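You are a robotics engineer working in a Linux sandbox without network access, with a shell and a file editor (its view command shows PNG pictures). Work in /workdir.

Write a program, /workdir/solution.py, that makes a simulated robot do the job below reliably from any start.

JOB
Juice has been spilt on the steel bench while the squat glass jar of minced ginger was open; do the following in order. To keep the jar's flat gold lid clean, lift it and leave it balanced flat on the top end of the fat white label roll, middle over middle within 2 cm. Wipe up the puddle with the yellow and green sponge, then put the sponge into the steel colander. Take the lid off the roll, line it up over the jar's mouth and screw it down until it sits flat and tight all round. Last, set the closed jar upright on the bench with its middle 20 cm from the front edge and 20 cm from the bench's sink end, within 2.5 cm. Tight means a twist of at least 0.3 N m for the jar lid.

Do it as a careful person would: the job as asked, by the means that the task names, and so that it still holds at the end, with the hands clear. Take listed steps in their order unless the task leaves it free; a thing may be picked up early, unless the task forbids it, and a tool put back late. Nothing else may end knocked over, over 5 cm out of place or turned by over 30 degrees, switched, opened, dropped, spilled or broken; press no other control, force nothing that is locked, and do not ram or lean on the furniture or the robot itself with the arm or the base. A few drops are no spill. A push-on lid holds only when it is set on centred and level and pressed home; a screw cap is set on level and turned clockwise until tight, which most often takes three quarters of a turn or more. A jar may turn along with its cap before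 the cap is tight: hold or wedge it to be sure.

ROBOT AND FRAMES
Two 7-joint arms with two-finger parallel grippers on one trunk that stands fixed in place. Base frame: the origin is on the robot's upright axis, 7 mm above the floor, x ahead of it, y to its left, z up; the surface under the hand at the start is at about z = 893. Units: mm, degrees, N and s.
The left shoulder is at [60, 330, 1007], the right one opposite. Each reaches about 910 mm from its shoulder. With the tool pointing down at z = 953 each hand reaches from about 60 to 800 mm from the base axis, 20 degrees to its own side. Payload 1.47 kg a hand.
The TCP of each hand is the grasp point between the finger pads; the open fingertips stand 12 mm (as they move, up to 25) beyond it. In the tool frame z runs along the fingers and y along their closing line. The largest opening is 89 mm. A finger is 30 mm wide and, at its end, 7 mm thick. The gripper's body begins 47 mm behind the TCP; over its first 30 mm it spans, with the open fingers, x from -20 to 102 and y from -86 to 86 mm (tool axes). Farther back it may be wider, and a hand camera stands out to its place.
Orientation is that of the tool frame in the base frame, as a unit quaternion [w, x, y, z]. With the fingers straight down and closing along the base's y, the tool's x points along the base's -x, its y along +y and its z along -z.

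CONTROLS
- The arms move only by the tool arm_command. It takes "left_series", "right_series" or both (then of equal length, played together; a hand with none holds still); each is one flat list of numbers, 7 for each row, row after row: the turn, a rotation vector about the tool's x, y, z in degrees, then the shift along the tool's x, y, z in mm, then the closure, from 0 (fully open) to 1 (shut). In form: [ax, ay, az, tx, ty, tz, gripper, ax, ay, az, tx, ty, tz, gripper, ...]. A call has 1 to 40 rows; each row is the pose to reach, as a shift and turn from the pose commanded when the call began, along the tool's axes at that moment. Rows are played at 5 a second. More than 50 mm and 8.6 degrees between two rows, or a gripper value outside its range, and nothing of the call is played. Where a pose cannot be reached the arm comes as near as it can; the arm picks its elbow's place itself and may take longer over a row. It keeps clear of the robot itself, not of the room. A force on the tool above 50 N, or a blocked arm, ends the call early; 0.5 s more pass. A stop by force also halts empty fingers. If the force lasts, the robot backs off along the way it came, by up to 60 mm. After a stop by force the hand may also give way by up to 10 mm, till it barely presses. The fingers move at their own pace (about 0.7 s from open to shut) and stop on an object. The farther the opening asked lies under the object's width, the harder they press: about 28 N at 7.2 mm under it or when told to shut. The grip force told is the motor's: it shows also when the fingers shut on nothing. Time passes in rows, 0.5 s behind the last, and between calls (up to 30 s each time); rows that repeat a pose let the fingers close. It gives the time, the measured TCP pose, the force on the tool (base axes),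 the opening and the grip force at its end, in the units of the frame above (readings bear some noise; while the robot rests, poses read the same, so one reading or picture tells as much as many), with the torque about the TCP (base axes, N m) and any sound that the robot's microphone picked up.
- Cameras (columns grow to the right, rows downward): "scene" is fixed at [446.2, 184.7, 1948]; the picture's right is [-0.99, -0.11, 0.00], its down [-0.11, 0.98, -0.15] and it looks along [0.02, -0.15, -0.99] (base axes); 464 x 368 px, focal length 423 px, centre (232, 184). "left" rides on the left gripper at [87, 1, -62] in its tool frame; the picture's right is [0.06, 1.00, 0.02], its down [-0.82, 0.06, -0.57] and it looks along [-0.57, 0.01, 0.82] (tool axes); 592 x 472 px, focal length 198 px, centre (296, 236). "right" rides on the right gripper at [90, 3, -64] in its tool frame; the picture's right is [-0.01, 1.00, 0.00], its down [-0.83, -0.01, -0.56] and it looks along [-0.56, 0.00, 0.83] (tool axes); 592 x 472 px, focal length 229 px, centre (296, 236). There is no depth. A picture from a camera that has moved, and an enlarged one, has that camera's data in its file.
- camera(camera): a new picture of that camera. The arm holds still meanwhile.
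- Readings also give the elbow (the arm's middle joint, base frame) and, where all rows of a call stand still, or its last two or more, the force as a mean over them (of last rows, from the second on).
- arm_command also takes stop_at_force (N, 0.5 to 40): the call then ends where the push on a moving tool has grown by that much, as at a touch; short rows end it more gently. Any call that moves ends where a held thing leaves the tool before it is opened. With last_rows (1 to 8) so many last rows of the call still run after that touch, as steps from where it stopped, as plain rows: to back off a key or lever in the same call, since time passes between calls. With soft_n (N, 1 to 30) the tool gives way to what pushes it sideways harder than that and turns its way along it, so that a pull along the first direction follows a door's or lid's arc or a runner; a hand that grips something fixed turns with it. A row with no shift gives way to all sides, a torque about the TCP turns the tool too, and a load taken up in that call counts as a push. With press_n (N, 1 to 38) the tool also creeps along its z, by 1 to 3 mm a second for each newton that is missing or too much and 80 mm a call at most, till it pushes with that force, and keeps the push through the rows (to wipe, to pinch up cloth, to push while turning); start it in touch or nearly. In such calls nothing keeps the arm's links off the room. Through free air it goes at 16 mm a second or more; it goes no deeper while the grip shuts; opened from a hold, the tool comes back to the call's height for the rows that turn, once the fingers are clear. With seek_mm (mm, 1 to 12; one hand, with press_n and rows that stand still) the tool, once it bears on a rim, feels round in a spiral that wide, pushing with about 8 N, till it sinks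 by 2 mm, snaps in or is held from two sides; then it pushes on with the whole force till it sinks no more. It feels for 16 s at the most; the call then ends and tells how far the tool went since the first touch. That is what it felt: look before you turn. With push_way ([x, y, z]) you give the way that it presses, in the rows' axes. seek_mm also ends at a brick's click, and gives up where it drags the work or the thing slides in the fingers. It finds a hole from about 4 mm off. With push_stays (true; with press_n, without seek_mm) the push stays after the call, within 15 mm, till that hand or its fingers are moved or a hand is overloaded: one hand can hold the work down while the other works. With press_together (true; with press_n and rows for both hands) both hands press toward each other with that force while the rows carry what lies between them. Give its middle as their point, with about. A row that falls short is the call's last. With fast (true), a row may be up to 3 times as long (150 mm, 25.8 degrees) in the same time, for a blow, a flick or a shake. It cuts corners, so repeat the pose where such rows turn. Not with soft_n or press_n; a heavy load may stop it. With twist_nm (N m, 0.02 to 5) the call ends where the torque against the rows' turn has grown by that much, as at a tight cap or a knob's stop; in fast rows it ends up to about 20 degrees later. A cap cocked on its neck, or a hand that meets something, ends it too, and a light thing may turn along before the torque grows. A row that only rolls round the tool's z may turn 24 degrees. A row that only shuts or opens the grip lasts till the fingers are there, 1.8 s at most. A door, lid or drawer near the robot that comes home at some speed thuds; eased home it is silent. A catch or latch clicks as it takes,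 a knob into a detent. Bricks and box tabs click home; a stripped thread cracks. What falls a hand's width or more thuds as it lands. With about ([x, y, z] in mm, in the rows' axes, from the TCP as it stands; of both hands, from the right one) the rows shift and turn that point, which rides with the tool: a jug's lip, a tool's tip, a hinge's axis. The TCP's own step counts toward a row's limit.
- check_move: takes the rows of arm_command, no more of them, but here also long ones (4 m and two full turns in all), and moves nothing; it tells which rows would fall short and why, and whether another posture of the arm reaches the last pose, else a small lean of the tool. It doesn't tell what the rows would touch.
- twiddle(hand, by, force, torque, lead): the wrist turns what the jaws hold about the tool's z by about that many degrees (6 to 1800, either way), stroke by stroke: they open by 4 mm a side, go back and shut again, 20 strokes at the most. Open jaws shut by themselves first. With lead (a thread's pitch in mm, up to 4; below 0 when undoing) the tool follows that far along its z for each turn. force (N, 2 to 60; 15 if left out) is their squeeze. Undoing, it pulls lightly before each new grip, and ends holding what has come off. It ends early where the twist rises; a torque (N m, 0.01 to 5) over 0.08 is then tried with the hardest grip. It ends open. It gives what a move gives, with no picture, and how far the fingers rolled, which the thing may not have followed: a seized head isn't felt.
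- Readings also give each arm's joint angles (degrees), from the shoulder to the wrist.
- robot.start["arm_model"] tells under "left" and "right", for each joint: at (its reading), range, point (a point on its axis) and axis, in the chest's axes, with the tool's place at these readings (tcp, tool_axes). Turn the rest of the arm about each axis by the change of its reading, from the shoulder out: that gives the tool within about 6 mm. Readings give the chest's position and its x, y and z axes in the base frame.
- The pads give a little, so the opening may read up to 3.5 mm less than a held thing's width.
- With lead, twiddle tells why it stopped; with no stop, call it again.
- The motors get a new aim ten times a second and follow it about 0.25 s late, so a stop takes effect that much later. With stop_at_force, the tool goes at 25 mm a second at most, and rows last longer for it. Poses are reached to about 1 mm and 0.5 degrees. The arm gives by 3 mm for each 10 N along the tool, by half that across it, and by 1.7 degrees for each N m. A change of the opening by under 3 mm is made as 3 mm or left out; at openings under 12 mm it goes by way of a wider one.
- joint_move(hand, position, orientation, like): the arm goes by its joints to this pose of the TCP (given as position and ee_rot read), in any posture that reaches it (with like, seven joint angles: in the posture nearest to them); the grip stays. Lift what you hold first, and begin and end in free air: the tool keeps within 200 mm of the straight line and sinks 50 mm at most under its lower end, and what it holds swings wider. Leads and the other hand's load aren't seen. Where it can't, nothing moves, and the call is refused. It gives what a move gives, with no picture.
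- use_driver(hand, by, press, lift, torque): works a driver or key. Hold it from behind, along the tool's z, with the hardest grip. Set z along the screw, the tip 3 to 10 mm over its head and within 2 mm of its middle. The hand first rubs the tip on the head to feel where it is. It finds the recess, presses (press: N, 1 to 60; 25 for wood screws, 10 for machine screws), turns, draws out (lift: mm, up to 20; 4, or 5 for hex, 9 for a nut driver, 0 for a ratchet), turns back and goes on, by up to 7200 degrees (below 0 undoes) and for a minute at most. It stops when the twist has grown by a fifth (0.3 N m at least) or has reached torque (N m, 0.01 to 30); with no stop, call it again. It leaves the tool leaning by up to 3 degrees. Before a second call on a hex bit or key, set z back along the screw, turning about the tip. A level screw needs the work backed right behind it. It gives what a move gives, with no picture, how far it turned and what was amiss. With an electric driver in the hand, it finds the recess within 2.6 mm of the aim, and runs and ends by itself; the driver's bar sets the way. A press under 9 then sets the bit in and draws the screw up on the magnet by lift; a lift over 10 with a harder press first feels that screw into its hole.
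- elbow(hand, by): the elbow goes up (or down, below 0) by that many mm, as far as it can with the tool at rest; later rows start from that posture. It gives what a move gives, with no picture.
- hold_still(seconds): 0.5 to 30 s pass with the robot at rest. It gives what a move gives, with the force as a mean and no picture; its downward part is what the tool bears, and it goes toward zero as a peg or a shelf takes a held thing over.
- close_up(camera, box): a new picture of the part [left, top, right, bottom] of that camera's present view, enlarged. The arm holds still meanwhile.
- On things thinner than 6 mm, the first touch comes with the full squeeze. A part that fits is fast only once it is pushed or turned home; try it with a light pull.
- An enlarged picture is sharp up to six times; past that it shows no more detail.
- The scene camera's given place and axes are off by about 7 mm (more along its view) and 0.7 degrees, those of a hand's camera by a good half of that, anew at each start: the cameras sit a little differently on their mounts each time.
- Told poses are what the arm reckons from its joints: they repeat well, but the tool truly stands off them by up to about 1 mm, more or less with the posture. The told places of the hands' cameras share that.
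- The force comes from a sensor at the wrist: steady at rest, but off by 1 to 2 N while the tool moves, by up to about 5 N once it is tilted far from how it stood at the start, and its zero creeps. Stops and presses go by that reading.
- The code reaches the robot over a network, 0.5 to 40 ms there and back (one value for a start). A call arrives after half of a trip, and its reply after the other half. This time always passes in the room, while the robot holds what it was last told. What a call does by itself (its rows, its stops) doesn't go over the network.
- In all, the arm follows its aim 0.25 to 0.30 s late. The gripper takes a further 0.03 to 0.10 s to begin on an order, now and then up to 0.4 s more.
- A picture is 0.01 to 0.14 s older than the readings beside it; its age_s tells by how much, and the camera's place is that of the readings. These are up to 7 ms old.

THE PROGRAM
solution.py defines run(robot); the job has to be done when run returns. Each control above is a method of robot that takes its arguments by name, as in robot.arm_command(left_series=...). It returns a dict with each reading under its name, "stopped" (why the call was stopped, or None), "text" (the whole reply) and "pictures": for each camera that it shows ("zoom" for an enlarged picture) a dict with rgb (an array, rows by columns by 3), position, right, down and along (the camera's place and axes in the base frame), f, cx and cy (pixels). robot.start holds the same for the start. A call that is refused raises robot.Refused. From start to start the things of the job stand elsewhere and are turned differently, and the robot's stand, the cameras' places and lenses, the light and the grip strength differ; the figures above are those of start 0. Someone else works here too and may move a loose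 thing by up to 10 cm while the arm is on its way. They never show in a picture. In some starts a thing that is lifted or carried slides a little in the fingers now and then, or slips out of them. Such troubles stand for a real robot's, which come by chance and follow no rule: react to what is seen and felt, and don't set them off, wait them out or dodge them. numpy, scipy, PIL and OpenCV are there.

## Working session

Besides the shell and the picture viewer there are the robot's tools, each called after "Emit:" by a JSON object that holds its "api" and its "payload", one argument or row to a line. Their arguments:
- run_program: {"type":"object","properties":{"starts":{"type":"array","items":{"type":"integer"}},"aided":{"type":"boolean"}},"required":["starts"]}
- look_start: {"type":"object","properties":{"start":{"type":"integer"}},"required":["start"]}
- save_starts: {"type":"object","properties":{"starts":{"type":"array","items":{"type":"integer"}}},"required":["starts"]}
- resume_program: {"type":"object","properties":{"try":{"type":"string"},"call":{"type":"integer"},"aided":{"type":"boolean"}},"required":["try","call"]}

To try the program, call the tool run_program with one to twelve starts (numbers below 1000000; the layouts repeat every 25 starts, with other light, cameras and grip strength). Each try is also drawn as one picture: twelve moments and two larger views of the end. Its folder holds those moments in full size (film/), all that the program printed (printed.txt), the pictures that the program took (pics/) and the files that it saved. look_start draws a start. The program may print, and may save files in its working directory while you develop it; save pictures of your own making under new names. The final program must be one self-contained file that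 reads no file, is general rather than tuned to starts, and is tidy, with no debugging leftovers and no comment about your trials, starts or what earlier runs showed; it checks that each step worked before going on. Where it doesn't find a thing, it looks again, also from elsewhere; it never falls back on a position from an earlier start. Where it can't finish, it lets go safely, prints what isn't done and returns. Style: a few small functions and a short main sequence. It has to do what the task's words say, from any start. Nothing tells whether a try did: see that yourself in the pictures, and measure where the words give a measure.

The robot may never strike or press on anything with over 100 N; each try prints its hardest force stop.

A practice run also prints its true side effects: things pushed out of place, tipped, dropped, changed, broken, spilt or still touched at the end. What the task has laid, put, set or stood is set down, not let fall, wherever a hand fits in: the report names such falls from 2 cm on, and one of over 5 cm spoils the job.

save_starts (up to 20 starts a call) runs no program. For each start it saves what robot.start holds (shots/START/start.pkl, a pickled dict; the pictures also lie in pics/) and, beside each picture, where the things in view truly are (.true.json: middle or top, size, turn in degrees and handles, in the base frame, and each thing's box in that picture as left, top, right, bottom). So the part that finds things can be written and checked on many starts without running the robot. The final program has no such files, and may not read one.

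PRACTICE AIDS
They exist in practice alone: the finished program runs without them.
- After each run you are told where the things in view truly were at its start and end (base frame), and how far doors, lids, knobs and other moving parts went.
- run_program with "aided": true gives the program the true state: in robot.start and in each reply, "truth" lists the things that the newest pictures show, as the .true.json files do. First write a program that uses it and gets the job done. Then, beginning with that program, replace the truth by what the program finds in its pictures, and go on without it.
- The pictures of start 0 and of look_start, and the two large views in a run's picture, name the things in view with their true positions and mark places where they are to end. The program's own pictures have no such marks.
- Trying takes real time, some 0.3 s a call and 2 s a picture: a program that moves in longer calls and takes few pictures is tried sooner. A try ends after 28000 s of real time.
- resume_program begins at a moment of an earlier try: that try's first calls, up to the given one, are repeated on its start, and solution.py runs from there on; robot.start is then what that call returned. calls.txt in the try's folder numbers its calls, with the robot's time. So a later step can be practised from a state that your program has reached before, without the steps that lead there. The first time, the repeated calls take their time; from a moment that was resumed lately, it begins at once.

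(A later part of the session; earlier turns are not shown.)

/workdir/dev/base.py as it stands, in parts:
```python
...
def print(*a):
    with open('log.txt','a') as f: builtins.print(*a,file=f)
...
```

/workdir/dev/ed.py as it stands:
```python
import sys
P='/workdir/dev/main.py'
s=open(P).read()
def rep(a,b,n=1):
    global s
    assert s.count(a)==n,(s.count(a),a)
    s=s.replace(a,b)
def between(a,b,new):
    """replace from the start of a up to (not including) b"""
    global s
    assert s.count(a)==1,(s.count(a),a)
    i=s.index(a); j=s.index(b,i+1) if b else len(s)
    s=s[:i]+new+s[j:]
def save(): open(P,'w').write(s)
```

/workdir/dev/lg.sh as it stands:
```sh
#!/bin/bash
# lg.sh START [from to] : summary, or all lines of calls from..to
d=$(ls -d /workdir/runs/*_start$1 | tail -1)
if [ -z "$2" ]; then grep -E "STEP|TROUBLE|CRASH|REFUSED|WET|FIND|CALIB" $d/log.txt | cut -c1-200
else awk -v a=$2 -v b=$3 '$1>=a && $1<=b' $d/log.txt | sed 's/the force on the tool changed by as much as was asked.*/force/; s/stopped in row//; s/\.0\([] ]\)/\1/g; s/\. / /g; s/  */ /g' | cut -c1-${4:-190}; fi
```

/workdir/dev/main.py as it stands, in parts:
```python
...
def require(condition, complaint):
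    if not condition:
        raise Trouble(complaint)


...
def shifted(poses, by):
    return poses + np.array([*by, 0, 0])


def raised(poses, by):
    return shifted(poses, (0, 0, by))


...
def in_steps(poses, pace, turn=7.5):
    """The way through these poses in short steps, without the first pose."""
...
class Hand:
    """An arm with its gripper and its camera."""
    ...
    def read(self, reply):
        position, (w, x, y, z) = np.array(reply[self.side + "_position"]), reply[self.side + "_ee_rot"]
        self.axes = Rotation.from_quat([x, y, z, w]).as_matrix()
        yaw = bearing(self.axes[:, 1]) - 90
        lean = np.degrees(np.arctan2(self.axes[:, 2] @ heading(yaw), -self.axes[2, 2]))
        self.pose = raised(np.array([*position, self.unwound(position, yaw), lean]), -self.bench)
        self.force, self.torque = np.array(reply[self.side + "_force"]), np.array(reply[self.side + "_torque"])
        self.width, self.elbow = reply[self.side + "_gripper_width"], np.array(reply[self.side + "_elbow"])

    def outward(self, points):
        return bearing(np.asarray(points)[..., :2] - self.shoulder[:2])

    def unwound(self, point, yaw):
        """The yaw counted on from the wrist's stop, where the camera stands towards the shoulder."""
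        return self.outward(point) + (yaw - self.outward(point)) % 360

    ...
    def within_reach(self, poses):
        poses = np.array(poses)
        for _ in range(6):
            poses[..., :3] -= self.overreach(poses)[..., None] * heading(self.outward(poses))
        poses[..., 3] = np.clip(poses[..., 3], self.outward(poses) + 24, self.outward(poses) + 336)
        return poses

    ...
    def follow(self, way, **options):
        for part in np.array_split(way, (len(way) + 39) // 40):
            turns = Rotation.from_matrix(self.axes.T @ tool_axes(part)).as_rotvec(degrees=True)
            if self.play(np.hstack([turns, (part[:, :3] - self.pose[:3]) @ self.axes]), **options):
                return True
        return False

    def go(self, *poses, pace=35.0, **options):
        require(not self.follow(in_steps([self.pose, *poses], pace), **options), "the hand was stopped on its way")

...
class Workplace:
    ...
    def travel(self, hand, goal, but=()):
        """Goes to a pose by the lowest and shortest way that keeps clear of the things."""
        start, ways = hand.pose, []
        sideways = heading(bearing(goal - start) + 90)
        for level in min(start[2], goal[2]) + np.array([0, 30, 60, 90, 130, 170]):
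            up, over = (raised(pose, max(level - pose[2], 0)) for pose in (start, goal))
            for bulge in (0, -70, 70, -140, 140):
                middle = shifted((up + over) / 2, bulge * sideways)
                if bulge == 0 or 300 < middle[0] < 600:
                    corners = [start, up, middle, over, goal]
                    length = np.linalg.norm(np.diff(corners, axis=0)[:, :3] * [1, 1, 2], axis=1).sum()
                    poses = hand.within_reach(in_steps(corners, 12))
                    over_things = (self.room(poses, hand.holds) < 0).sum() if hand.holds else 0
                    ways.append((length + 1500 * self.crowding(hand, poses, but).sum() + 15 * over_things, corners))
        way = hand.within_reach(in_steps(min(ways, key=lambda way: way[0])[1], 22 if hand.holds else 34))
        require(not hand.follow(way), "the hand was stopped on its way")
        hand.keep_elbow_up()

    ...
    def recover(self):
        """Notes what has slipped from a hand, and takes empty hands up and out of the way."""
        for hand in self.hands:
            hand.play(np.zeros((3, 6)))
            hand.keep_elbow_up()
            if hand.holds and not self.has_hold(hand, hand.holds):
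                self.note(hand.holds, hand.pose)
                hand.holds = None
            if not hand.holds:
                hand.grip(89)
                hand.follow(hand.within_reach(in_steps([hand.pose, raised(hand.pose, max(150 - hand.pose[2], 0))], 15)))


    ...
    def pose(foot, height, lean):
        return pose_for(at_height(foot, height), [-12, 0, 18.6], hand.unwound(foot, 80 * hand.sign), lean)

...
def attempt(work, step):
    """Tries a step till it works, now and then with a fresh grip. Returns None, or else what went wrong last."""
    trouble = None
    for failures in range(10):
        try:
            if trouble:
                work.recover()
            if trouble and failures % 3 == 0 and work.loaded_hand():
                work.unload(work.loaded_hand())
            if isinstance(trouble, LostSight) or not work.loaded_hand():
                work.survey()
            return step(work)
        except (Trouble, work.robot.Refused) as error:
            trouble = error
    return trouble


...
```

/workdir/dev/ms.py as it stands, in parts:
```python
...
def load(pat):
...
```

Emit:
{"api": "run_program", "payload": {
  "starts": [114,117,119,120,121,122,123,124,125,126,127,128],
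  "aided": true
}}

```text
start 114: the program ran to its end; ended at 490 s after 346 calls; force stops 0; side effects: none; picture: runs/032_start114/film.png
truly, at the start (base frame, mm): jar lid middle [331.0, -26.0, 914.0], turned -150.0 degrees; full label roll middle [531.0, -28.0, 939.0], turned -98.0 degrees; sponge middle [502.0, -148.0, 924.0]; colander middle [692.0, 186.0, 971.0], turned -90.0 degrees; ginger jar middle [234.0, 1.0, 932.0], turned -46.0 degrees; packing bench top [664.0, 428.0, 908.0], turned -96.0 degrees
truly, at the end (base frame, mm): jar lid middle [368.0, -161.0, 954.0], turned -58.0 degrees; full label roll middle [536.0, -30.0, 939.0], turned -98.0 degrees; sponge middle [689.0, 184.0, 946.0]; colander middle [692.0, 186.0, 971.0], turned -90.0 degrees; ginger jar middle [368.0, -161.0, 932.0], turned -66.0 degrees; packing bench top [664.0, 428.0, 908.0], turned -96.0 degrees; strawberry middle [597.0, 445.0, 927.0], turned -32.0 degrees; returned clamshell lid middle [637.0, 474.0, 978.0], turned to -0.0 degrees (shut 0.0, open 150.0); mouldy strawberry middle [606.0, 478.0, 926.0], turned 145.0 degrees
truly, parts that move: returned clamshell lid turns from 0 (shut) to 150 (open) degrees: -0 at the start, -0 to -0 on the way, -0 at the end
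346 calls; troubles ['208:the fingers missed the jar']

start 117: the program ran to its end; ended at 853 s after 588 calls; force stops 0; side effects: none; picture: runs/032_start117/film.png
truly, at the start (base frame, mm): jar lid middle [387.0, -36.0, 904.0], turned -133.0 degrees; full label roll middle [720.0, 15.0, 929.0], turned 74.0 degrees; sponge middle [609.0, -169.0, 915.0]; colander middle [732.0, 221.0, 961.0], turned -105.0 degrees; ginger jar middle [435.0, 173.0, 922.0], turned 167.0 degrees; packing bench top [683.0, 450.0, 899.0], turned -91.0 degrees
truly, at the end (base frame, mm): jar lid middle [443.0, -164.0, 944.0], turned 91.0 degrees; full label roll middle [723.0, 20.0, 929.0], turned 75.0 degrees; sponge middle [730.0, 220.0, 937.0]; colander middle [732.0, 221.0, 961.0], turned -105.0 degrees; ginger jar middle [443.0, -164.0, 922.0], turned 139.0 degrees; packing bench top [683.0, 450.0, 899.0], turned -91.0 degrees; strawberry middle [590.0, 559.0, 917.0], turned 48.0 degrees
truly, parts that move: returned clamshell lid turns from 0 (shut) to 150 (open) degrees: -0 at the start, -0 to -0 on the way, -0 at the end; spray bottle trigger turns from 0 (shut) to 20 (open) degrees: -0 at the start, -0 to -0 on the way, -0 at the end; second supply cabinet drawer slides from 0 (shut) to 475 (open) mm: 0 at the start, 0 to 0 on the way, 0 at the end
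588 calls; troubles ['85:the hand was stopped on its way', '114:the hand was stopped on its way', '142:the hand was stopped on its way', '185:the lid lay upside down', '213:the hand was stopped on its way', '241:the hand was stopped on its way', '286:the lid lay upside down', '314:the hand was stopped on its way', "481:the lid isn't seen in the fingers"]

start 119: the program ran to its end; ended at 427 s after 297 calls; force stops 0; side effects: none; picture: runs/032_start119/film.png
truly, at the start (base frame, mm): jar lid middle [346.0, 40.0, 904.0], turned -137.0 degrees; full label roll middle [472.0, 44.0, 930.0], turned 170.0 degrees; sponge middle [584.0, -128.0, 915.0]; colander middle [709.0, 276.0, 961.0], turned -96.0 degrees; ginger jar middle [387.0, 291.0, 923.0], turned -84.0 degrees; packing bench top [659.0, 520.0, 899.0], turned -92.0 degrees
truly, at the end (base frame, mm): jar lid middle [416.0, -89.0, 945.0], turned -44.0 degrees; full label roll middle [479.0, 44.0, 930.0], turned 171.0 degrees; sponge middle [708.0, 275.0, 937.0]; colander middle [709.0, 276.0, 961.0], turned -96.0 degrees; ginger jar middle [416.0, -89.0, 923.0], turned -126.0 degrees; packing bench top [659.0, 520.0, 899.0], turned -92.0 degrees
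truly, parts that move: returned clamshell lid turns from 0 (shut) to 150 (open) degrees: -0 at the start, -0 to -0 on the way, -0 at the end
297 calls; troubles []

start 120: the program ran to its end; ended at 461 s after 327 calls; force stops 0; side effects: none; picture: runs/032_start120/film.png
truly, at the start (base frame, mm): jar lid middle [330.0, -43.0, 909.0], turned -108.0 degrees; full label roll middle [499.0, 99.0, 935.0], turned -143.0 degrees; sponge middle [708.0, -180.0, 920.0]; colander middle [669.0, 237.0, 966.0], turned -84.0 degrees; ginger jar middle [371.0, 106.0, 928.0], turned 117.0 degrees; packing bench top [584.0, 471.0, 904.0], turned -85.0 degrees
truly, at the end (base frame, mm): jar lid middle [407.0, -162.0, 950.0], turned -17.0 degrees; full label roll middle [505.0, 101.0, 935.0], turned -143.0 degrees; sponge middle [669.0, 236.0, 942.0]; colander middle [669.0, 237.0, 966.0], turned -84.0 degrees; ginger jar middle [407.0, -162.0, 928.0], turned 100.0 degrees; packing bench top [584.0, 471.0, 904.0], turned -85.0 degrees; returned clamshell lid middle [520.0, 554.0, 973.0], turned to -0.0 degrees (shut 0.0, open 150.0); returned clamshell middle [520.0, 554.0, 929.0], turned -27.0 degrees; stirring paddle middle [314.0, 725.0, 908.0], turned -96.0 degrees
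truly, parts that move: returned clamshell lid turns from 0 (shut) to 150 (open) degrees: -0 at the start, -0 to -0 on the way, -0 at the end; spray bottle trigger turns from 0 (shut) to 20 (open) degrees: -0 at the start, -0 to -0 on the way, -0 at the end
327 calls; troubles ['174:the fingers missed the jar']

start 121: the program ran to its end; ended at 385 s after 279 calls; force stops 0; side effects: none; picture: runs/032_start121/film.png
truly, at the start (base frame, mm): jar lid middle [325.0, 59.0, 900.0], turned -122.0 degrees; full label roll middle [467.0, -112.0, 925.0], turned 32.0 degrees; sponge middle [252.0, -143.0, 910.0]; colander middle [653.0, 297.0, 957.0], turned -82.0 degrees; ginger jar middle [356.0, 311.0, 918.0], turned 14.0 degrees; packing bench top [611.0, 527.0, 894.0], turned -91.0 degrees
truly, at the end (base frame, mm): jar lid middle [374.0, -87.0, 940.0], turned -17.0 degrees; full label roll middle [471.0, -114.0, 925.0], turned 32.0 degrees; sponge middle [650.0, 297.0, 932.0]; colander middle [653.0, 297.0, 957.0], turned -82.0 degrees; ginger jar middle [374.0, -87.0, 918.0], turned -17.0 degrees; packing bench top [611.0, 527.0, 894.0], turned -91.0 degrees; returned clamshell lid middle [567.0, 550.0, 964.0], turned to -0.0 degrees (shut 0.0, open 150.0); mouldy strawberry middle [548.0, 526.0, 911.0], turned -156.0 degrees; strawberry middle [527.0, 587.0, 914.0], turned 28.0 degrees; strawberry middle [571.0, 502.0, 913.0], turned 27.0 degrees; returned clamshell middle [567.0, 550.0, 920.0], turned -62.0 degrees; strawberry middle [561.0, 596.0, 913.0], turned -154.0 degrees; strawberry middle [587.0, 566.0, 912.0], turned 28.0 degrees; strawberry middle [608.0, 513.0, 912.0], turned -151.0 degrees
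truly, parts that move: returned clamshell lid turns from 0 (shut) to 150 (open) degrees: -0 at the start, -0 to -0 on the way, -0 at the end
279 calls; troubles []

start 122: the program ran to its end; ended at 87 s after 98 calls; force stops 0; side effects: sponge was laid on the spill, not wiped over it; picture: runs/032_start122/film.png
truly, at the start (base frame, mm): jar lid middle [329.0, -13.0, 901.0], turned -48.0 degrees; full label roll middle [504.0, 184.0, 927.0], turned -61.0 degrees; sponge middle [583.0, -314.0, 912.0]; colander middle [676.0, 203.0, 958.0], turned -107.0 degrees; ginger jar middle [265.0, 261.0, 920.0], turned 102.0 degrees; packing bench top [624.0, 448.0, 896.0], turned -92.0 degrees
truly, at the end (base frame, mm): jar lid middle [329.0, -13.0, 901.0], turned -48.0 degrees; full label roll middle [504.0, 184.0, 927.0], turned -61.0 degrees; sponge middle [583.0, -314.0, 912.0]; colander middle [676.0, 203.0, 958.0], turned -107.0 degrees; ginger jar middle [265.0, 261.0, 920.0], turned 102.0 degrees; packing bench top [624.0, 448.0, 896.0], turned -92.0 degrees; strawberry middle [514.0, 497.0, 915.0], turned -46.0 degrees; returned clamshell lid middle [559.0, 516.0, 965.0], turned to -0.0 degrees (shut 0.0, open 150.0); strawberry middle [536.0, 466.0, 915.0], turned 137.0 degrees; mouldy strawberry middle [530.0, 527.0, 912.0], turned 131.0 degrees; returned clamshell middle [559.0, 516.0, 921.0], turned -135.0 degrees; strawberry middle [580.0, 501.0, 914.0], turned -45.0 degrees; strawberry middle [582.0, 565.0, 914.0], turned -45.0 degrees
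truly, parts that move: returned clamshell lid turns from 0 (shut) to 150 (open) degrees: -0 at the start, -0 to -0 on the way, -0 at the end
Stopped, as a pose is out of reach. Not done: finding the things; resting the lid on the roll; wiping up the puddle; putting the sponge into the colander; finding the jar's place; bringing the jar between the hands; screwing the lid on tight; setting the jar in its place
98 calls; troubles ['3:a pose is out of reach', '13:a pose is out of reach', '23:a pose is out of reach', '33:a pose is out of reach', '43:a pose is out of reach', '53:a pose is out of reach', '63:a pose is out of reach', '73:a pose is out of reach', '83:a pose is out of reach', '93:a pose is out of reach', '96:a pose is out of reach', '97:a pose is out of reach']

start 123: the program ran to its end; ended at 384 s after 280 calls; force stops 0; side effects: none; picture: runs/032_start123/film.png
truly, at the start (base frame, mm): jar lid middle [354.0, -6.0, 909.0], turned -142.0 degrees; full label roll middle [473.0, -212.0, 934.0], turned 43.0 degrees; sponge middle [265.0, -243.0, 920.0]; colander middle [728.0, 189.0, 966.0], turned -87.0 degrees; ginger jar middle [338.0, 127.0, 927.0], turned 167.0 degrees; packing bench top [685.0, 436.0, 903.0], turned -96.0 degrees
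truly, at the end (base frame, mm): jar lid middle [393.0, -154.0, 949.0], turned -36.0 degrees; full label roll middle [478.0, -213.0, 934.0], turned 43.0 degrees; sponge middle [727.0, 188.0, 942.0]; colander middle [728.0, 189.0, 966.0], turned -87.0 degrees; ginger jar middle [393.0, -154.0, 927.0], turned 165.0 degrees; strawberry middle [610.0, 516.0, 922.0], turned 43.0 degrees
truly, parts that move: returned clamshell lid turns from 0 (shut) to 150 (open) degrees: -0 at the start, -0 to -0 on the way, -0 at the end
280 calls; troubles []

start 124: the program ran to its end; ended at 484 s after 390 calls; force stops 0; side effects: sponge was laid on the spill, not wiped over it; picture: runs/032_start124/film.png
truly, at the start (base frame, mm): jar lid middle [361.0, 53.0, 905.0], turned -76.0 degrees; full label roll middle [441.0, 38.0, 931.0], turned -88.0 degrees; sponge middle [758.0, -139.0, 916.0]; colander middle [714.0, 321.0, 962.0], turned -108.0 degrees; ginger jar middle [349.0, 243.0, 924.0], turned 81.0 degrees; packing bench top [641.0, 536.0, 900.0], turned -88.0 degrees
truly, at the end (base frame, mm): jar lid middle [361.0, 53.0, 905.0], turned -76.0 degrees; full label roll middle [441.0, 38.0, 931.0], turned -88.0 degrees; sponge middle [758.0, -139.0, 916.0]; colander middle [714.0, 321.0, 962.0], turned -108.0 degrees; ginger jar middle [349.0, 243.0, 924.0], turned 81.0 degrees; packing bench top [641.0, 536.0, 900.0], turned -88.0 degrees
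truly, parts that move: returned clamshell lid turns from 0 (shut) to 150 (open) degrees: -0 at the start, -0 to -0 on the way, -0 at the end
Stopped, as a pose is out of reach. Not done: finding the things; resting the lid on the roll; wiping up the puddle; putting the sponge into the colander; finding the jar's place; bringing the jar between the hands; screwing the lid on tight; setting the jar in its place
390 calls; troubles ['36:a pose is out of reach', '74:a pose is out of reach', '112:a pose is out of reach', '150:a pose is out of reach', '192:a pose is out of reach', '234:a pose is out of reach', '266:a pose is out of reach', '308:a pose is out of reach', '346:a pose is out of reach', '388:a pose is out of reach']

start 125: the program ran to its end; ended at 462 s after 318 calls; force stops 0; side effects: none; picture: runs/032_start125/film.png
truly, at the start (base frame, mm): jar lid middle [404.0, -72.0, 899.0], turned -68.0 degrees; full label roll middle [662.0, 3.0, 924.0], turned 149.0 degrees; sponge middle [704.0, -223.0, 909.0]; colander middle [732.0, 188.0, 956.0], turned -94.0 degrees; ginger jar middle [431.0, 252.0, 917.0], turned -156.0 degrees; packing bench top [649.0, 420.0, 893.0], turned -86.0 degrees
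truly, at the end (base frame, mm): jar lid middle [469.0, -213.0, 939.0], turned 3.0 degrees; full label roll middle [667.0, 5.0, 924.0], turned 149.0 degrees; sponge middle [763.0, 147.0, 931.0]; colander middle [766.0, 146.0, 956.0], turned -94.0 degrees; ginger jar middle [469.0, -213.0, 917.0], turned 165.0 degrees; packing bench top [649.0, 420.0, 893.0], turned -86.0 degrees; returned clamshell lid middle [596.0, 469.0, 963.0], turned to -0.0 degrees (shut 0.0, open 150.0); stirring paddle middle [324.0, 672.0, 898.0], turned -126.0 degrees; mouldy strawberry middle [571.0, 450.0, 910.0], turned -172.0 degrees; strawberry middle [586.0, 421.0, 912.0], turned 11.0 degrees; returned clamshell middle [596.0, 469.0, 919.0], turned -78.0 degrees
truly, parts that move: returned clamshell lid turns from 0 (shut) to 150 (open) degrees: -0 at the start, -0 to -0 on the way, -0 at the end
318 calls; troubles []

start 126: the program ran to its end; ended at 509 s after 365 calls; force stops 0; side effects: none; picture: runs/032_start126/film.png
truly, at the start (base frame, mm): jar lid middle [332.0, -26.0, 904.0], turned -88.0 degrees; full label roll middle [625.0, -8.0, 930.0], turned 158.0 degrees; sponge middle [489.0, -315.0, 915.0]; colander middle [691.0, 224.0, 961.0], turned -108.0 degrees; ginger jar middle [233.0, 158.0, 923.0], turned 3.0 degrees; packing bench top [620.0, 463.0, 899.0], turned -89.0 degrees
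truly, at the end (base frame, mm): jar lid middle [404.0, -155.0, 945.0], turned 4.0 degrees; full label roll middle [632.0, -8.0, 930.0], turned 159.0 degrees; sponge middle [690.0, 226.0, 937.0]; colander middle [691.0, 224.0, 961.0], turned -108.0 degrees; ginger jar middle [404.0, -155.0, 923.0], turned -24.0 degrees; packing bench top [620.0, 463.0, 899.0], turned -89.0 degrees; strawberry middle [543.0, 564.0, 917.0], turned 58.0 degrees; returned clamshell lid middle [597.0, 552.0, 968.0], turned to -0.0 degrees (shut 0.0, open 150.0); stirring paddle middle [380.0, 694.0, 903.0], turned -112.0 degrees; mouldy strawberry middle [592.0, 522.0, 916.0], turned -126.0 degrees; returned clamshell middle [597.0, 552.0, 924.0], turned -32.0 degrees
truly, parts that move: returned clamshell lid turns from 0 (shut) to 150 (open) degrees: -0 at the start, -0 to -0 on the way, -0 at the end; spray bottle trigger turns from 0 (shut) to 20 (open) degrees: -0 at the start, -0 to -0 on the way, -0 at the end
365 calls; troubles ['78:the hand was stopped on its way', '101:the hand was stopped on its way', '124:the hand was stopped on its way']

start 127: the program ran to its end; ended at 439 s after 299 calls; force stops 0; side effects: none; picture: runs/032_start127/film.png
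truly, at the start (base frame, mm): jar lid middle [327.0, 75.0, 905.0], turned -119.0 degrees; full label roll middle [620.0, -16.0, 930.0], turned 165.0 degrees; sponge middle [431.0, 102.0, 916.0]; colander middle [637.0, 319.0, 962.0], turned -11.0 degrees; ginger jar middle [318.0, 214.0, 923.0], turned -31.0 degrees; packing bench top [563.0, 580.0, 900.0], turned -85.0 degrees
truly, at the end (base frame, mm): jar lid middle [388.0, -54.0, 945.0], turned -68.0 degrees; full label roll middle [625.0, -18.0, 930.0], turned 165.0 degrees; sponge middle [636.0, 318.0, 938.0]; colander middle [637.0, 319.0, 962.0], turned -11.0 degrees; ginger jar middle [388.0, -54.0, 923.0], turned -88.0 degrees; packing bench top [563.0, 580.0, 900.0], turned -85.0 degrees; returned clamshell lid middle [563.0, 612.0, 969.0], turned to -0.0 degrees (shut 0.0, open 150.0); strawberry middle [551.0, 564.0, 918.0], turned 7.0 degrees; mouldy strawberry middle [537.0, 595.0, 916.0], turned -176.0 degrees; returned clamshell middle [563.0, 612.0, 925.0], turned -82.0 degrees; strawberry middle [589.0, 563.0, 918.0], turned -170.0 degrees; strawberry middle [538.0, 659.0, 919.0], turned 9.0 degrees
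truly, parts that move: returned clamshell lid turns from 0 (shut) to 150 (open) degrees: -0 at the start, -0 to -0 on the way, -0 at the end; spray bottle trigger turns from 0 (shut) to 20 (open) degrees: -0 at the start, -0 to -0 on the way, -0 at the end
299 calls; troubles ['157:the fingers missed the jar']

start 128: the program ran to its end; ended at 424 s after 299 calls; force stops 0; side effects: none; picture: runs/032_start128/film.png
truly, at the start (base frame, mm): jar lid middle [313.0, 32.0, 907.0], turned -131.0 degrees; full label roll middle [490.0, 214.0, 932.0], turned -74.0 degrees; sponge middle [496.0, -170.0, 918.0]; colander middle [680.0, 244.0, 964.0], turned -92.0 degrees; ginger jar middle [405.0, 335.0, 925.0], turned 8.0 degrees; packing bench top [645.0, 487.0, 902.0], turned -95.0 degrees; scrubbing brush middle [684.0, -246.0, 936.0], turned -50.0 degrees
truly, at the end (base frame, mm): jar lid middle [359.0, -106.0, 947.0], turned -39.0 degrees; full label roll middle [496.0, 215.0, 932.0], turned -74.0 degrees; sponge middle [678.0, 244.0, 940.0]; colander middle [680.0, 244.0, 964.0], turned -92.0 degrees; ginger jar middle [359.0, -106.0, 925.0], turned -47.0 degrees; packing bench top [645.0, 487.0, 902.0], turned -95.0 degrees; strawberry middle [570.0, 523.0, 921.0], turned -49.0 degrees; returned clamshell lid middle [616.0, 539.0, 971.0], turned to -0.0 degrees (shut 0.0, open 150.0); strawberry middle [591.0, 490.0, 919.0], turned 134.0 degrees; mouldy strawberry middle [588.0, 552.0, 918.0], turned 128.0 degrees
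truly, parts that move: returned clamshell lid turns from 0 (shut) to 150 (open) degrees: -0 at the start, -0 to -0 on the way, -0 at the end; spray bottle trigger turns from 0 (shut) to 20 (open) degrees: -0 at the start, -0 to -0 on the way, -0 at the end
299 calls; troubles ['157:the fingers missed the jar']
```

```bash
cd /workdir; dev/lg.sh 122 0 14 260; dev/lg.sh 124 28 45 220 | grep -v SEE; python3 - <<'EOF'
import pickle,numpy as np
for d,ns in (('122',range(1,14)),('124',range(30,46))):
    A=pickle.load(open(f'/workdir/runs/032_start{d}/arm.pkl','rb'))
    for a in A:
        if a[0] in ns and a[1] in('arm_command','elbow'): print(d,a[0],a[1][:3],[(np.int32(h[0]).tolist(),np.int32(h[1]).tolist()) for h in a[3]])
EOF
```

```text
 0 0 STEP get_bearings
 1 2 l survey/overview/travel [339.9 190.2 290.4 5.2 9.9] F [-0.2 -0.1 0.1] Tz 0.00 w 88.8
 3 5 TROUBLE a pose is out of reach overview/travel/play/require
 3 5 r survey/overview/travel [ 331.1 -292.2 320.8 95.4 3 ] F [0 0.2 0 ] Tz 0.00 w 88.8
 4 6 l recover [339.4 190 290.4 5 9.9] F [ 0.1 -0.1 -0.1] Tz 0.00 w 88.8
 5 7 l recover/grip [339.4 190 290.4 5 9.9] F [ 0.1 -0.2 -0.2] Tz 0.01 w 88.8
 6 8 l recover [339.5 189.8 290.5 5.7 10.2] F [ 0 -0.1 0 ] Tz 0.01 w 88.8
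 7 9 r recover [ 331 -292.4 320.8 95.4 3 ] F [ 0 0.1 -0.1] Tz 0.01 w 88.8
 8 10 ELBOW right [303.1, -458.9, 1121.2] -> [303.1, -458.9, 1121.2] [149.1, -77.3, -15.1, 91.1, -47.6, 156.6, -175.2]
 9 11 r recover/grip [ 331 -292.4 320.8 95.4 3 ] F [ 0 0.2 -0.2] Tz 0.01 w 88.8
 10 11 r recover [ 331 -292.4 320.8 95.4 3 ] F [ 0.1 0.1 -0.1] Tz 0.00 w 88.8
 11 13 l survey/overview/travel [339.9 190.4 289.2 5.2 9.9] F [ 0 -0.1 -0.1] Tz 0.00 w 88.8
 13 14 TROUBLE a pose is out of reach overview/travel/play/require
 13 14 r survey/overview/travel [ 331 -292.4 320.8 95.4 3 ] F [ 0 0.2 -0.1] Tz 0.00 w 88.8
 14 15 l recover [339.9 190.3 289.2 5 9.9] F [ 0.1 -0.2 -0.3] Tz 0.00 w 88.8
 28 32 r get_bearings/calibrate/ease/go [366.6 48.6 64.5 366.1 0 ] F [ 0.4 -0.2 0.1] Tz 0.00 w 0.0
 29 36 r get_bearings/calibrate/feel [366.4 49.3 38.5 366.7 0 ] F [0 0 0.6] Tz 0.00 w 0 20 (right hand): the force on the tool changed by as mu
 30 37 r get_bearings/calibrate/go [366.1 49.5 58.6 366.7 0 ] F [0.1 0.3 0.1] Tz 0.00 w 0.0
 31 38 r get_bearings/calibrate/grip [366.1 48.6 58.8 366.7 0 ] F [0.2 0.1 0 ] Tz 0.00 w 88.4
 32 40 r get_bearings/calibrate/travel [365 48.9 183.5 366.7 0.1] F [-0.2 0.1 0.2] Tz -0.01 w 88.4
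 33 41 ELBOW right [90.2, -37.0, 1049.9] -> [81.9, -37.2, 1057] [-87.9, -88.3, 38.1, 88.9, 88.7, 141.9, 175.2]
 36 42 TROUBLE a pose is out of reach calibrate/travel/play/require
 36 42 r get_bearings/calibrate/travel [364.7 49.1 183.7 366.7 0 ] F [ 0.3 -0.2 -0.1] Tz 0.00 w 88.4
 37 44 l recover [269.4 429.6 300.5 75.6 -0.1] F [0.2 0.1 0.1] Tz 0.01 w 88.7
 38 44 l recover/grip [269.4 429.6 300.5 75.5 -0.1] F [0 0.1 0.1] Tz 0.02 w 88.7
 39 45 l recover [269.4 429.6 300.5 75.6 -0.1] F [0 0.3 0.1] Tz 0.01 w 88.7
 40 46 r recover [364.7 49.1 183.7 366.7 0 ] F [ 0.3 -0.3 -0.2] Tz 0.00 w 88.4
 41 47 ELBOW right [81.9, -37.2, 1057] -> [81.9, -37.2, 1057] [-87.9, -88.3, 38.1, 88.9, 88.8, 141.9, 175.1]
 42 48 r recover/grip [364.7 49.1 183.7 366.7 0 ] F [ 0.3 -0.1 -0.2] Tz 0.00 w 88.4
 43 49 r recover [364.7 49.1 183.7 366.7 0 ] F [ 0.3 -0.2 -0.1] Tz 0.00 w 88.4
 44 51 r survey/overview/travel [ 339.5 -190.6 290.1 354.5 9.9] F [0.2 0.1 0.2] Tz -0.01 w 88.4
 45 53 ELBOW right [105.9, -53.0, 1107] -> [-60.9, -153.0, 1213] [-47.7, -54.2, 34.8, 110.6, 31.7, 104.9, 174.2]
122 1 arm [([49, -34, -10, 112, -13, 94, -136], [-14, 430, 1276]), ([58, -39, -27, 99, -19, 115, -152], [1, -470, 1262])]
122 3 arm [([49, -34, -10, 112, -13, 94, -136], [-14, 430, 1276]), ([149, -77, -15, 91, -47, 156, -175], [303, -458, 1121])]
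122 4 arm [([49, -34, -10, 112, -13, 94, -136], [-14, 430, 1276]), ([149, -77, -15, 91, -47, 156, -175], [303, -458, 1121])]
122 5 arm [([49, -34, -10, 112, -13, 94, -136], [-14, 430, 1276]), ([149, -77, -15, 91, -47, 156, -175], [303, -458, 1121])]
122 6 arm [([49, -34, -10, 112, -13, 94, -135], [-14, 430, 1276]), ([149, -77, -15, 91, -47, 156, -175], [303, -458, 1121])]
122 7 arm [([49, -34, -10, 112, -13, 94, -135], [-14, 430, 1276]), ([149, -77, -15, 91, -47, 156, -175], [303, -458, 1121])]
122 8 elb [([49, -34, -10, 112, -13, 94, -135], [-14, 430, 1276]), ([149, -77, -15, 91, -47, 156, -175], [303, -458, 1121])]
122 9 arm [([49, -34, -10, 112, -13, 94, -135], [-14, 430, 1276]), ([149, -77, -15, 91, -47, 156, -175], [303, -458, 1121])]
122 10 arm [([49, -34, -10, 112, -13, 94, -135], [-14, 430, 1276]), ([149, -77, -15, 91, -47, 156, -175], [303, -458, 1121])]
122 11 arm [([49, -35, -10, 113, -13, 94, -136], [-13, 432, 1277]), ([149, -77, -15, 91, -47, 156, -175], [303, -458, 1121])]
122 13 arm [([49, -35, -10, 113, -13, 94, -136], [-13, 432, 1277]), ([149, -77, -15, 91, -47, 156, -175], [303, -458, 1121])]
124 30 arm [([-13, -40, -5, 111, -3, 107, -123], [-86, 299, 1265]), ([-71, -95, 56, 106, 85, 123, 174], [10, -37, 1008])]
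124 31 arm [([-13, -40, -5, 111, -3, 107, -123], [-86, 299, 1265]), ([-71, -95, 56, 107, 85, 123, 174], [10, -37, 1008])]
124 32 arm [([-13, -40, -5, 111, -3, 107, -123], [-86, 299, 1265]), ([-89, -89, 35, 88, 91, 144, 175], [90, -37, 1049])]
124 33 elb [([-13, -40, -5, 111, -3, 107, -123], [-86, 299, 1265]), ([-87, -88, 38, 88, 88, 141, 175], [81, -37, 1057])]
124 36 arm [([-13, -40, -5, 111, -3, 107, -123], [-86, 299, 1265]), ([-87, -88, 38, 88, 88, 141, 175], [81, -37, 1057])]
124 37 arm [([-13, -40, -5, 111, -3, 107, -123], [-86, 299, 1265]), ([-87, -88, 38, 88, 88, 141, 175], [81, -37, 1057])]
124 38 arm [([-13, -40, -5, 111, -3, 107, -123], [-86, 299, 1265]), ([-87, -88, 38, 88, 88, 141, 175], [81, -37, 1057])]
124 39 arm [([-13, -40, -5, 111, -3, 107, -123], [-86, 299, 1265]), ([-87, -88, 38, 88, 88, 141, 175], [81, -37, 1057])]
124 40 arm [([-13, -40, -5, 111, -3, 107, -123], [-86, 299, 1265]), ([-87, -88, 38, 88, 88, 141, 175], [81, -37, 1057])]
124 41 elb [([-13, -40, -5, 111, -3, 107, -123], [-86, 299, 1265]), ([-87, -88, 38, 88, 88, 141, 175], [81, -37, 1057])]
124 42 arm [([-13, -40, -5, 111, -3, 107, -123], [-86, 299, 1265]), ([-87, -88, 38, 88, 88, 141, 175], [81, -37, 1057])]
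124 43 arm [([-13, -40, -5, 111, -3, 107, -123], [-86, 299, 1265]), ([-87, -88, 38, 88, 88, 141, 175], [81, -37, 1057])]
124 44 arm [([-13, -40, -5, 111, -3, 107, -123], [-86, 299, 1265]), ([-95, -79, 24, 104, 55, 138, 142], [105, -53, 1107])]
124 45 elb [([-13, -40, -5, 111, -3, 107, -123], [-86, 299, 1265]), ([-47, -54, 34, 110, 31, 104, 174], [-60, -153, 1213])]
```

```bash
cd /workdir; for s in 117 126; do grep -B2 "TROUBLE the hand was stopped" runs/032_start$s/log.txt | grep -v "^--\|TROUBLE" | cut -c1-175; done; grep -B3 "TROUBLE the lid isn't seen" runs/032_start117/log.txt | cut -c1-175; for s in 114 120 127 128; do grep  "SEE . jar" runs/032_start$s/log.txt | head -2| cut -c1-120; done
```

```text
 84   106 r est_lid_on_roll/take_lid/take/grip [381.4 -33.3 28.3 341.7 30.2] F [ 0.1 -0.2 0.5] Tz 0.02 w 56.2
 85   108 r rest_lid_on_roll/take_lid/take/go [381.3 -32.7 52.8 342.3 30.2] F [0. 0.2 0.5] Tz 0.02 w 17.0 stopped in row 5 (right hand): the held thing left the tool; the comm
113   147 r lid_on_roll/fit_lid/inspect/travel [507. -48.9 110.6 207.7 30.1] F [ 0. -0.6 0.3] Tz -0.06 w 55.9
114   151 r lid_on_roll/fit_lid/inspect/travel [650.8 -28.6 150.5 103.8 29.9] F [-0.2 -0.3 0.3] Tz -0.02 w 0.0 stopped in row 15 (right hand): the held thing left the tool; th
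141   189 r rest_lid_on_roll/take_lid/take/go [621.4 -35.9 53.1 357.7 30.3] F [0.3 0. 0.3] Tz 0.01 w 57.0
142   192 r lid_on_roll/fit_lid/inspect/travel [637.2 -34.3 98.5 300. 30.1] F [0.3 0. 0.3] Tz -0.01 w 0.0 stopped in row 11 (right hand): the held thing left the tool; the com
212   295 r rest_lid_on_roll/take_lid/take/go [348.1 -25.6 53.4 360.7 30. ] F [ 0. -0.4 0.1] Tz 0.04 w 55.9
213   298 r lid_on_roll/fit_lid/inspect/travel [447.4 -27.1 86.6 275.4 30. ] F [ 0.4 -0.3 0.2] Tz -0.02 w 0.0 stopped in row 13 (right hand): the held thing left the tool; the
240   332 r rest_lid_on_roll/take_lid/take/go [429.2 -21.8 53.2 352.9 30. ] F [ 0.1 -0.2 0.1] Tz 0.02 w 57.0
241   337 r lid_on_roll/fit_lid/inspect/travel [510.9 -54.1 108.1 210.5 29.9] F [-0.2 -0.4 -0.1] Tz -0.04 w 0.0 stopped in row 21 (right hand): the held thing left the tool; t
313   441 r rest_lid_on_roll/take_lid/take/go [348.1 -35.4 53.5 359.9 30. ] F [ 0.5 -0.1 0.2] Tz 0.01 w 56.2
314   443 r lid_on_roll/fit_lid/inspect/travel [419.6 -33.2 76.4 298.4 29.8] F [ 0.2 -0.3 0.1] Tz 0.01 w 0.7 stopped in row 10 (right hand): the held thing left the tool; the 
 77    98 l rest_lid_on_roll/take_lid/take/go [331.7 -26.8 50.7 -7.8 10.3] F [-0.3 0.5 0.4] Tz -0.02 w 56.0
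 78    99 l lid_on_roll/fit_lid/inspect/travel [433.1 -20.6 95.8 0.3 9.8] F [-0.2 0.3 0.4] Tz -0.02 w 0.0 stopped in row 7 (left hand): the held thing left the tool; the comma
100   127 l rest_lid_on_roll/take_lid/take/go [402.3 -27.9 50.5 -1.2 9.9] F [0.1 0.4 0.4] Tz -0.02 w 56.0
101   129 l lid_on_roll/fit_lid/inspect/travel [480.9 -22.2 99.2 4.1 9.6] F [-0.3 0.6 0.4] Tz -0.02 w 0.0 stopped in row 6 (left hand): the held thing left the tool; the comma
123   156 l rest_lid_on_roll/take_lid/take/go [451.1 -24.8 49.7 2.8 10.3] F [-0.1 0.7 0.4] Tz -0.03 w 56.4
124   158 l lid_on_roll/fit_lid/inspect/travel [527.1 -19. 111.2 7.7 9.8] F [0.1 0.3 0.1] Tz -0.01 w 0.0 stopped in row 6 (left hand): the held thing left the tool; the comman
478   723 r close_jar/fit_lid/feel [351.8 10.2 72.3 364.4 29.3] F [-0.4 -0.2 2.7] Tz 0.00 w 56.2
479   724 r close_jar/fit_lid/feel [351.8 10.6 72. 364.4 29.5] F [0.4 0.1 1.1] Tz 0.01 w 56.2 stopped in row 3 (right hand): the force on the tool changed by as muc
481   724 SEE r lid [346. 8.9 43.5] [-2.7 -3.6 0. ] 0.67 err [-9. -2.1 1.5] tilt 5 yaw 6.0
481   724 TROUBLE the lid isn't seen in the fingers r/fit_lid/measure_held_lid/require
204   301 SEE r jar [234.4 0.6 -0.1] [0. 0. 0.] 1.41 err [ 0.4 -0.4 -0.1] tilt 0 yaw -46.0
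223   329 SEE l jar [322.2 29.6 -0.3] [0. 0. 0.] 1.37 err [-0.8 -0.4 -0.3] tilt 0 yaw -47.0
170   256 SEE l jar [370.6 106.3 0.6] [0. 0. 0.] 1.27 err [-0.4 0.3 0.6] tilt 0 yaw 117.0
189   284 SEE l jar [426.5 71.8 0.7] [0. 0. 0.] 1.26 err [-0.5 -0.2 0.7] tilt 0 yaw 117.0
153   234 SEE l jar [317.9 214. 0.4] [0. 0. 0.] 1.27 err [-0.1 0. 1.4] tilt 0 yaw -31.0
172   262 SEE l jar [234.5 262.9 0.4] [0. 0. 0.] 1.27 err [-0.5 -0.1 1.4] tilt 0 yaw -31.0
153   226 SEE l jar [404.6 335.1 0.2] [0. 0. 0.] 1.30 err [-0.4 0.1 1.2] tilt 0 yaw 8.0
172   254 SEE l jar [373. 281. 0.2] [0. 0. 0.] 1.23 err [0. 0. 1.2] tilt 0 yaw 8.0
```

```bash
cd /workdir/dev; cat > e15.py <<'EOF'
from ed import *
rep('''        self.pose = raised(np.array([*position, self.unwound(position, yaw), lean]), -self.bench)
''','''        wound = self.outward(position) + 180 + self.sign * reply[self.side + "_joint angles"][6]
        yaw += 360 * round((wound - yaw) / 360)
        self.pose = raised(np.array([*position, yaw, lean]), -self.bench)
''')
rep('''        way = hand.within_reach(in_steps(min(ways, key=lambda way: way[0])[1], 22 if hand.holds else 34))
        require(not hand.follow(way), "the hand was stopped on its way")
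''','''        hand.go(*hand.within_reach(in_steps(min(ways, key=lambda way: way[0])[1], 22 if hand.holds else 34)))
''')
rep('''                hand.follow(hand.within_reach(in_steps([hand.pose, raised(hand.pose, max(150 - hand.pose[2], 0))], 15)))
''','''                hand.go(hand.within_reach(raised(hand.pose, max(150 - hand.pose[2], 0))), pace=15)
''')
rep('for failures in range(10):','for failures in range(14):')
save()
EOF
python3 e15.py; cd ..; cat dev/main.py > solution.py; cat >> solution.py <<'EOF'

np.set_printoptions(precision=1, suppress=True, linewidth=250)
def run(robot):
    side = 'left' if robot.start['left_gripper_width'] < 60 else 'right'
    h = Hand(robot, side); h.closure = 1
    for i in range(5):
        r = robot.camera(camera=side)
        t = [t for t in r['truth'] if t['name'] == 'jar lid']
        r = robot.hold_still(seconds=2); h.read(r)
        print(r['clock'], h.width, r[side + '_grasp_force'], t and ((np.array(t[0]['centre']) - r[side + '_position']) @ h.axes, t[0].get('tilt')))
EOF
```

```text
(no output)
```

Emit:
{"api": "resume_program", "payload": {
  "try": "032_start126",
  "call": 77,
  "aided": true
}}

```text
start 126: the program ran to its end; ended at 110 s after 10 calls; force stops 0; side effects: ginger jar/cap is still touched; sponge was laid on the spill, not wiped over it; picture: runs/033_start126/film.png
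truly, at the start (base frame, mm): jar lid middle [332.0, -26.0, 904.0], turned -88.0 degrees; full label roll middle [625.0, -8.0, 930.0], turned 158.0 degrees; sponge middle [489.0, -315.0, 915.0]; colander middle [691.0, 224.0, 961.0], turned -108.0 degrees; ginger jar middle [233.0, 158.0, 923.0], turned 3.0 degrees; packing bench top [620.0, 463.0, 899.0], turned -89.0 degrees
truly, at the end (base frame, mm): jar lid middle [332.0, -26.0, 929.0], turned -88.0 degrees; full label roll middle [625.0, -8.0, 930.0], turned 158.0 degrees; sponge middle [489.0, -315.0, 915.0]; colander middle [691.0, 224.0, 961.0], turned -108.0 degrees; ginger jar middle [233.0, 158.0, 923.0], turned 3.0 degrees; packing bench top [620.0, 463.0, 899.0], turned -89.0 degrees; temperature log card middle [759.0, -48.0, 899.0], turned -44.0 degrees
truly, parts that move: returned clamshell lid turns from 0 (shut) to 150 (open) degrees: -0 at the start, -0 to -0 on the way, -0 at the end
100.0 56.0 27.5 (array([ 3.2, -0.4, 19.3]), 0)
102.5 56.0 27.6 (array([ 3.3,  0.6, 19.3]), 1)
105.0 56.0 27.6 (array([ 3.3,  0.6, 19.3]), 1)
107.5 56.0 28.1 (array([ 3.3,  0.6, 19.3]), 1)
110.0 56.0 27.4 (array([ 3.3,  0.6, 19.3]), 1)
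```

Emit:
{"api": "resume_program", "payload": {
  "try": "032_start117",
  "call": 112,
  "aided": true
}}

```text
start 117: the program ran to its end; ended at 155 s after 10 calls; force stops 0; side effects: ginger jar/cap is still touched; sponge was laid on the spill, not wiped over it; picture: runs/034_start117/film.png
truly, at the start (base frame, mm): jar lid middle [387.0, -36.0, 904.0], turned -133.0 degrees; full label roll middle [720.0, 15.0, 929.0], turned 74.0 degrees; sponge middle [609.0, -169.0, 915.0]; colander middle [732.0, 221.0, 961.0], turned -105.0 degrees; ginger jar middle [435.0, 173.0, 922.0], turned 167.0 degrees; packing bench top [683.0, 450.0, 899.0], turned -91.0 degrees
truly, at the end (base frame, mm): jar lid middle [382.0, -32.0, 929.0], turned -134.0 degrees; full label roll middle [720.0, 15.0, 929.0], turned 74.0 degrees; sponge middle [609.0, -169.0, 915.0]; colander middle [732.0, 221.0, 961.0], turned -105.0 degrees; ginger jar middle [435.0, 173.0, 922.0], turned 167.0 degrees; packing bench top [683.0, 450.0, 899.0], turned -91.0 degrees; strawberry middle [590.0, 559.0, 917.0], turned 48.0 degrees
truly, parts that move: returned clamshell lid turns from 0 (shut) to 150 (open) degrees: -0 at the start, -0 to -0 on the way, -0 at the end
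144.7 55.9 20.6 (array([ 6.4,  0.2, 22.4]), 0)
147.3 55.9 20.7 (array([ 6.4,  0.2, 22.4]), 0)
149.8 55.9 20.8 (array([ 6.4,  0.2, 22.4]), 0)
152.3 55.9 20.8 (array([ 6.4,  0.2, 22.4]), 0)
154.8 55.9 20.9 (array([ 6.4,  0.2, 22.4]), 0)
```

```bash
cd /workdir; cat dev/main.py > solution.py; cat >> solution.py <<'EOF'

np.set_printoptions(precision=1, suppress=True, linewidth=250)
def run(robot):
    side = 'left' if robot.start['left_gripper_width'] < 60 else 'right'
    h = Hand(robot, side); h.closure = 1
    for i in range(9):
        stopped = h.follow(in_steps([h.pose, shifted(h.pose, (16, 0, 10))], 10))
        r = robot.camera(camera=side)
        t = [t for t in r['truth'] if t['name'] == 'jar lid']
        print(r['clock'], h.pose, h.width, r[side + '_grasp_force'], t and ((np.array(t[0]['centre']) - r[side + '_position']) @ h.axes, t[0].get('tilt')))
        if stopped: break
EOF
grep -c "held thing left" runs/0[123]*/log.txt | grep -v ":0"
```

```text
runs/019_start0/log.txt:1
runs/020_start5/log.txt:1
runs/021_start5/log.txt:3
runs/025_start15/log.txt:1
runs/026_start25/log.txt:1
runs/027_start102/log.txt:1
runs/027_start112/log.txt:1
runs/032_start117/log.txt:6
runs/032_start126/log.txt:3
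```

Emit:
{"api": "resume_program", "payload": {
  "try": "032_start126",
  "call": 100,
  "aided": true
}}

```text
start 126: the program crashed; ended at 129 s after 2 calls; force stops 0; side effects: sponge was laid on the spill, not wiped over it; picture: runs/035_start126/film.png
truly, at the start (base frame, mm): jar lid middle [332.0, -26.0, 904.0], turned -88.0 degrees; full label roll middle [625.0, -8.0, 930.0], turned 158.0 degrees; sponge middle [489.0, -315.0, 915.0]; colander middle [691.0, 224.0, 961.0], turned -108.0 degrees; ginger jar middle [233.0, 158.0, 923.0], turned 3.0 degrees; packing bench top [620.0, 463.0, 899.0], turned -89.0 degrees
truly, at the end (base frame, mm): jar lid middle [482.0, -38.0, 904.0], turned -56.0 degrees; full label roll middle [625.0, -8.0, 930.0], turned 158.0 degrees; sponge middle [489.0, -315.0, 915.0]; colander middle [691.0, 224.0, 961.0], turned -108.0 degrees; packing bench top [620.0, 463.0, 899.0], turned -89.0 degrees; temperature log card middle [759.0, -48.0, 899.0], turned -44.0 degrees; scrubbing brush middle [763.0, -237.0, 933.0], turned -53.0 degrees; rubber stamp middle [866.0, -170.0, 938.0], turned -115.0 degrees; bottle cap middle [981.0, -90.0, 984.0], turned -89.0 degrees; opened lemon juice bottle middle [981.0, -90.0, 942.0], turned -89.0 degrees; measuring jug middle [998.0, 45.0, 971.0], turned 71.0 degrees
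Traceback (most recent call last):
  File "solution.py", line 1080, in run
    print(r['clock'], h.pose, h.width, r[side + '_grasp_force'], t and ((np.array(t[0]['centre']) - r[side + '_position']) @ h.axes, t[0].get('tilt')))
          ~^^^^^^^^^
KeyError: 'clock'
```

```bash
cd /workdir; sed -i "s/print(r\['clock'\], h.pose/print(h.pose/" solution.py; grep -B1 "held thing left" runs/021_start5/log.txt runs/020_start5/log.txt runs/019_start0/log.txt runs/025_start15/log.txt runs/026_start25/log.txt | grep -v "^--" | cut -c1-190
```

```text
runs/021_start5/log.txt-149   323 l oll/take_lid/turn_lid_over/ease/go [353.9 71.4 29.8 79.9 -55.2] F [ 0. 0.7 -0.5] Tz 0.01 w 68.0
runs/021_start5/log.txt:150   324 l n_roll/take_lid/turn_lid_over/grip [354.4 70.8 31.4 79.9 -54.9] F [0.4 0.5 0.5] Tz -0.02 w 0.0 stopped in row 1 (left hand): the held thing left the tool;
runs/021_start5/log.txt-150   324 TROUBLE the fingers missed the lid oll/take_lid/turn_lid_over/require
runs/021_start5/log.txt:151   325 l recover [354.5 70.7 31.5 79.9 -55. ] F [ 0.3 0.8 -0.2] Tz -0.01 w 0.0 stopped in row 3 (left hand): the held thing left the tool; the comman
runs/021_start5/log.txt-378   687 TROUBLE the fingers missed the lid oll/take_lid/turn_lid_over/require
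runs/021_start5/log.txt:379   688 l withdraw/park/travel [352. 72.1 84.2 80. -55.2] F [-0.3 1.1 0. ] Tz 0.08 w 0.0 stopped in row 2 (left hand): the held thing left the tool; the comman
runs/020_start5/log.txt- 62    89 l rest_lid_on_roll/take_lid/take/go [292.8 55.1 48.4 -4.4 0.1] F [-0.1 0.1 0.1] Tz -0.02 w 56.9
runs/020_start5/log.txt: 63    93 l lid_on_roll/fit_lid/inspect/travel [538.9 52.4 151.8 24.7 -0.1] F [ 0.1 -0.1 0.3] Tz 0.00 w 0.0 stopped in row 14 (left hand): the held thing left the too
runs/019_start0/log.txt-235   371 r close_jar/take_lid/take/go [662.2 0.5 103.5 58.5 9.9] F [ 0.3 -0.5 -0.8] Tz 0.02 w 55.9
runs/019_start0/log.txt:236   376 r close_jar/fit_lid/inspect/travel [510.9 4.3 129.2 209.3 10. ] F [-0.2 -0.6 -0.9] Tz 0.00 w 0.0 stopped in row 22 (right hand): the held thing left the too
runs/025_start15/log.txt- 72    89 r rest_lid_on_roll/take_lid/take/go [345.9 -12.6 50.1 347.7 10.3] F [-0.2 -0.1 0. ] Tz 0.01 w 56.8
runs/025_start15/log.txt: 73    93 r lid_on_roll/fit_lid/inspect/travel [ 634.3 -117.5 165. 333.9 9.9] F [0.3 0.1 0.2] Tz 0.00 w 0.0 stopped in row 18 (right hand): the held thing left the t
runs/026_start25/log.txt-193   322 r close_jar/take_lid/take/go [663.9 6.1 103.4 59.5 9.8] F [ 0.3 -0.4 -0.4] Tz 0.01 w 56.4
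runs/026_start25/log.txt:194   326 r close_jar/fit_lid/inspect/travel [551.7 -41. 121.5 164.1 9.9] F [ 0.1 -0.1 -0.7] Tz -0.01 w 0.0 stopped in row 16 (right hand): the held thing left the t
```

Emit:
{"api": "resume_program", "payload": {
  "try": "032_start126",
  "call": 100,
  "aided": true
}}

```text
start 126: the program crashed; ended at 129 s after 2 calls; force stops 0; side effects: sponge was laid on the spill, not wiped over it; picture: runs/036_start126/film.png
truly, at the start (base frame, mm): jar lid middle [332.0, -26.0, 904.0], turned -88.0 degrees; full label roll middle [625.0, -8.0, 930.0], turned 158.0 degrees; sponge middle [489.0, -315.0, 915.0]; colander middle [691.0, 224.0, 961.0], turned -108.0 degrees; ginger jar middle [233.0, 158.0, 923.0], turned 3.0 degrees; packing bench top [620.0, 463.0, 899.0], turned -89.0 degrees
truly, at the end (base frame, mm): jar lid middle [482.0, -38.0, 904.0], turned -56.0 degrees; full label roll middle [625.0, -8.0, 930.0], turned 158.0 degrees; sponge middle [489.0, -315.0, 915.0]; colander middle [691.0, 224.0, 961.0], turned -108.0 degrees; packing bench top [620.0, 463.0, 899.0], turned -89.0 degrees; temperature log card middle [759.0, -48.0, 899.0], turned -44.0 degrees; scrubbing brush middle [763.0, -237.0, 933.0], turned -53.0 degrees; rubber stamp middle [866.0, -170.0, 938.0], turned -115.0 degrees; bottle cap middle [981.0, -90.0, 984.0], turned -89.0 degrees; opened lemon juice bottle middle [981.0, -90.0, 942.0], turned -89.0 degrees; measuring jug middle [998.0, 45.0, 971.0], turned 71.0 degrees
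Traceback (most recent call last):
  File "solution.py", line 1080, in run
    print(h.pose, h.width, r[side + '_grasp_force'], t and ((np.array(t[0]['centre']) - r[side + '_position']) @ h.axes, t[0].get('tilt')))
                           ~^^^^^^^^^^^^^^^^^^^^^^^
KeyError: 'left_grasp_force'
```

```bash
cd /workdir; cat dev/main.py > solution.py; cat >> solution.py <<'EOF'

np.set_printoptions(precision=1, suppress=True, linewidth=250)
def run(robot):
    print(robot.start['left_position'], robot.start['left_gripper_width'], robot.start['clock'])
    side = 'left'
    h = Hand(robot, side); h.closure = 1
    for i in range(9):
        stopped = h.follow(in_steps([h.pose, shifted(h.pose, (16, 0, 10))], 10))
        r = robot.camera(camera=side)
        t = [t for t in r['truth'] if t['name'] == 'jar lid']
        print(h.pose, h.width, t and ((np.array(t[0]['centre']) - raised(h.pose, h.bench)[:3]) @ h.axes, t[0].get('tilt')))
        if stopped: break
EOF
sed -n 97,103p runs/032_start126/calls.txt;  dev/lg.sh 126 96 102 130
```

```text
97 122.1 s arm_command
98 123.4 s arm_command
99 125.1 s arm_command
100 126.8 s arm_command
101 128.7 s arm_command
102 129.8 s arm_command
103 131.1 s arm_commandawk: fatal: cannot open file `/workdir/runs/036_start126/log.txt' for reading: No such file or directory
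```

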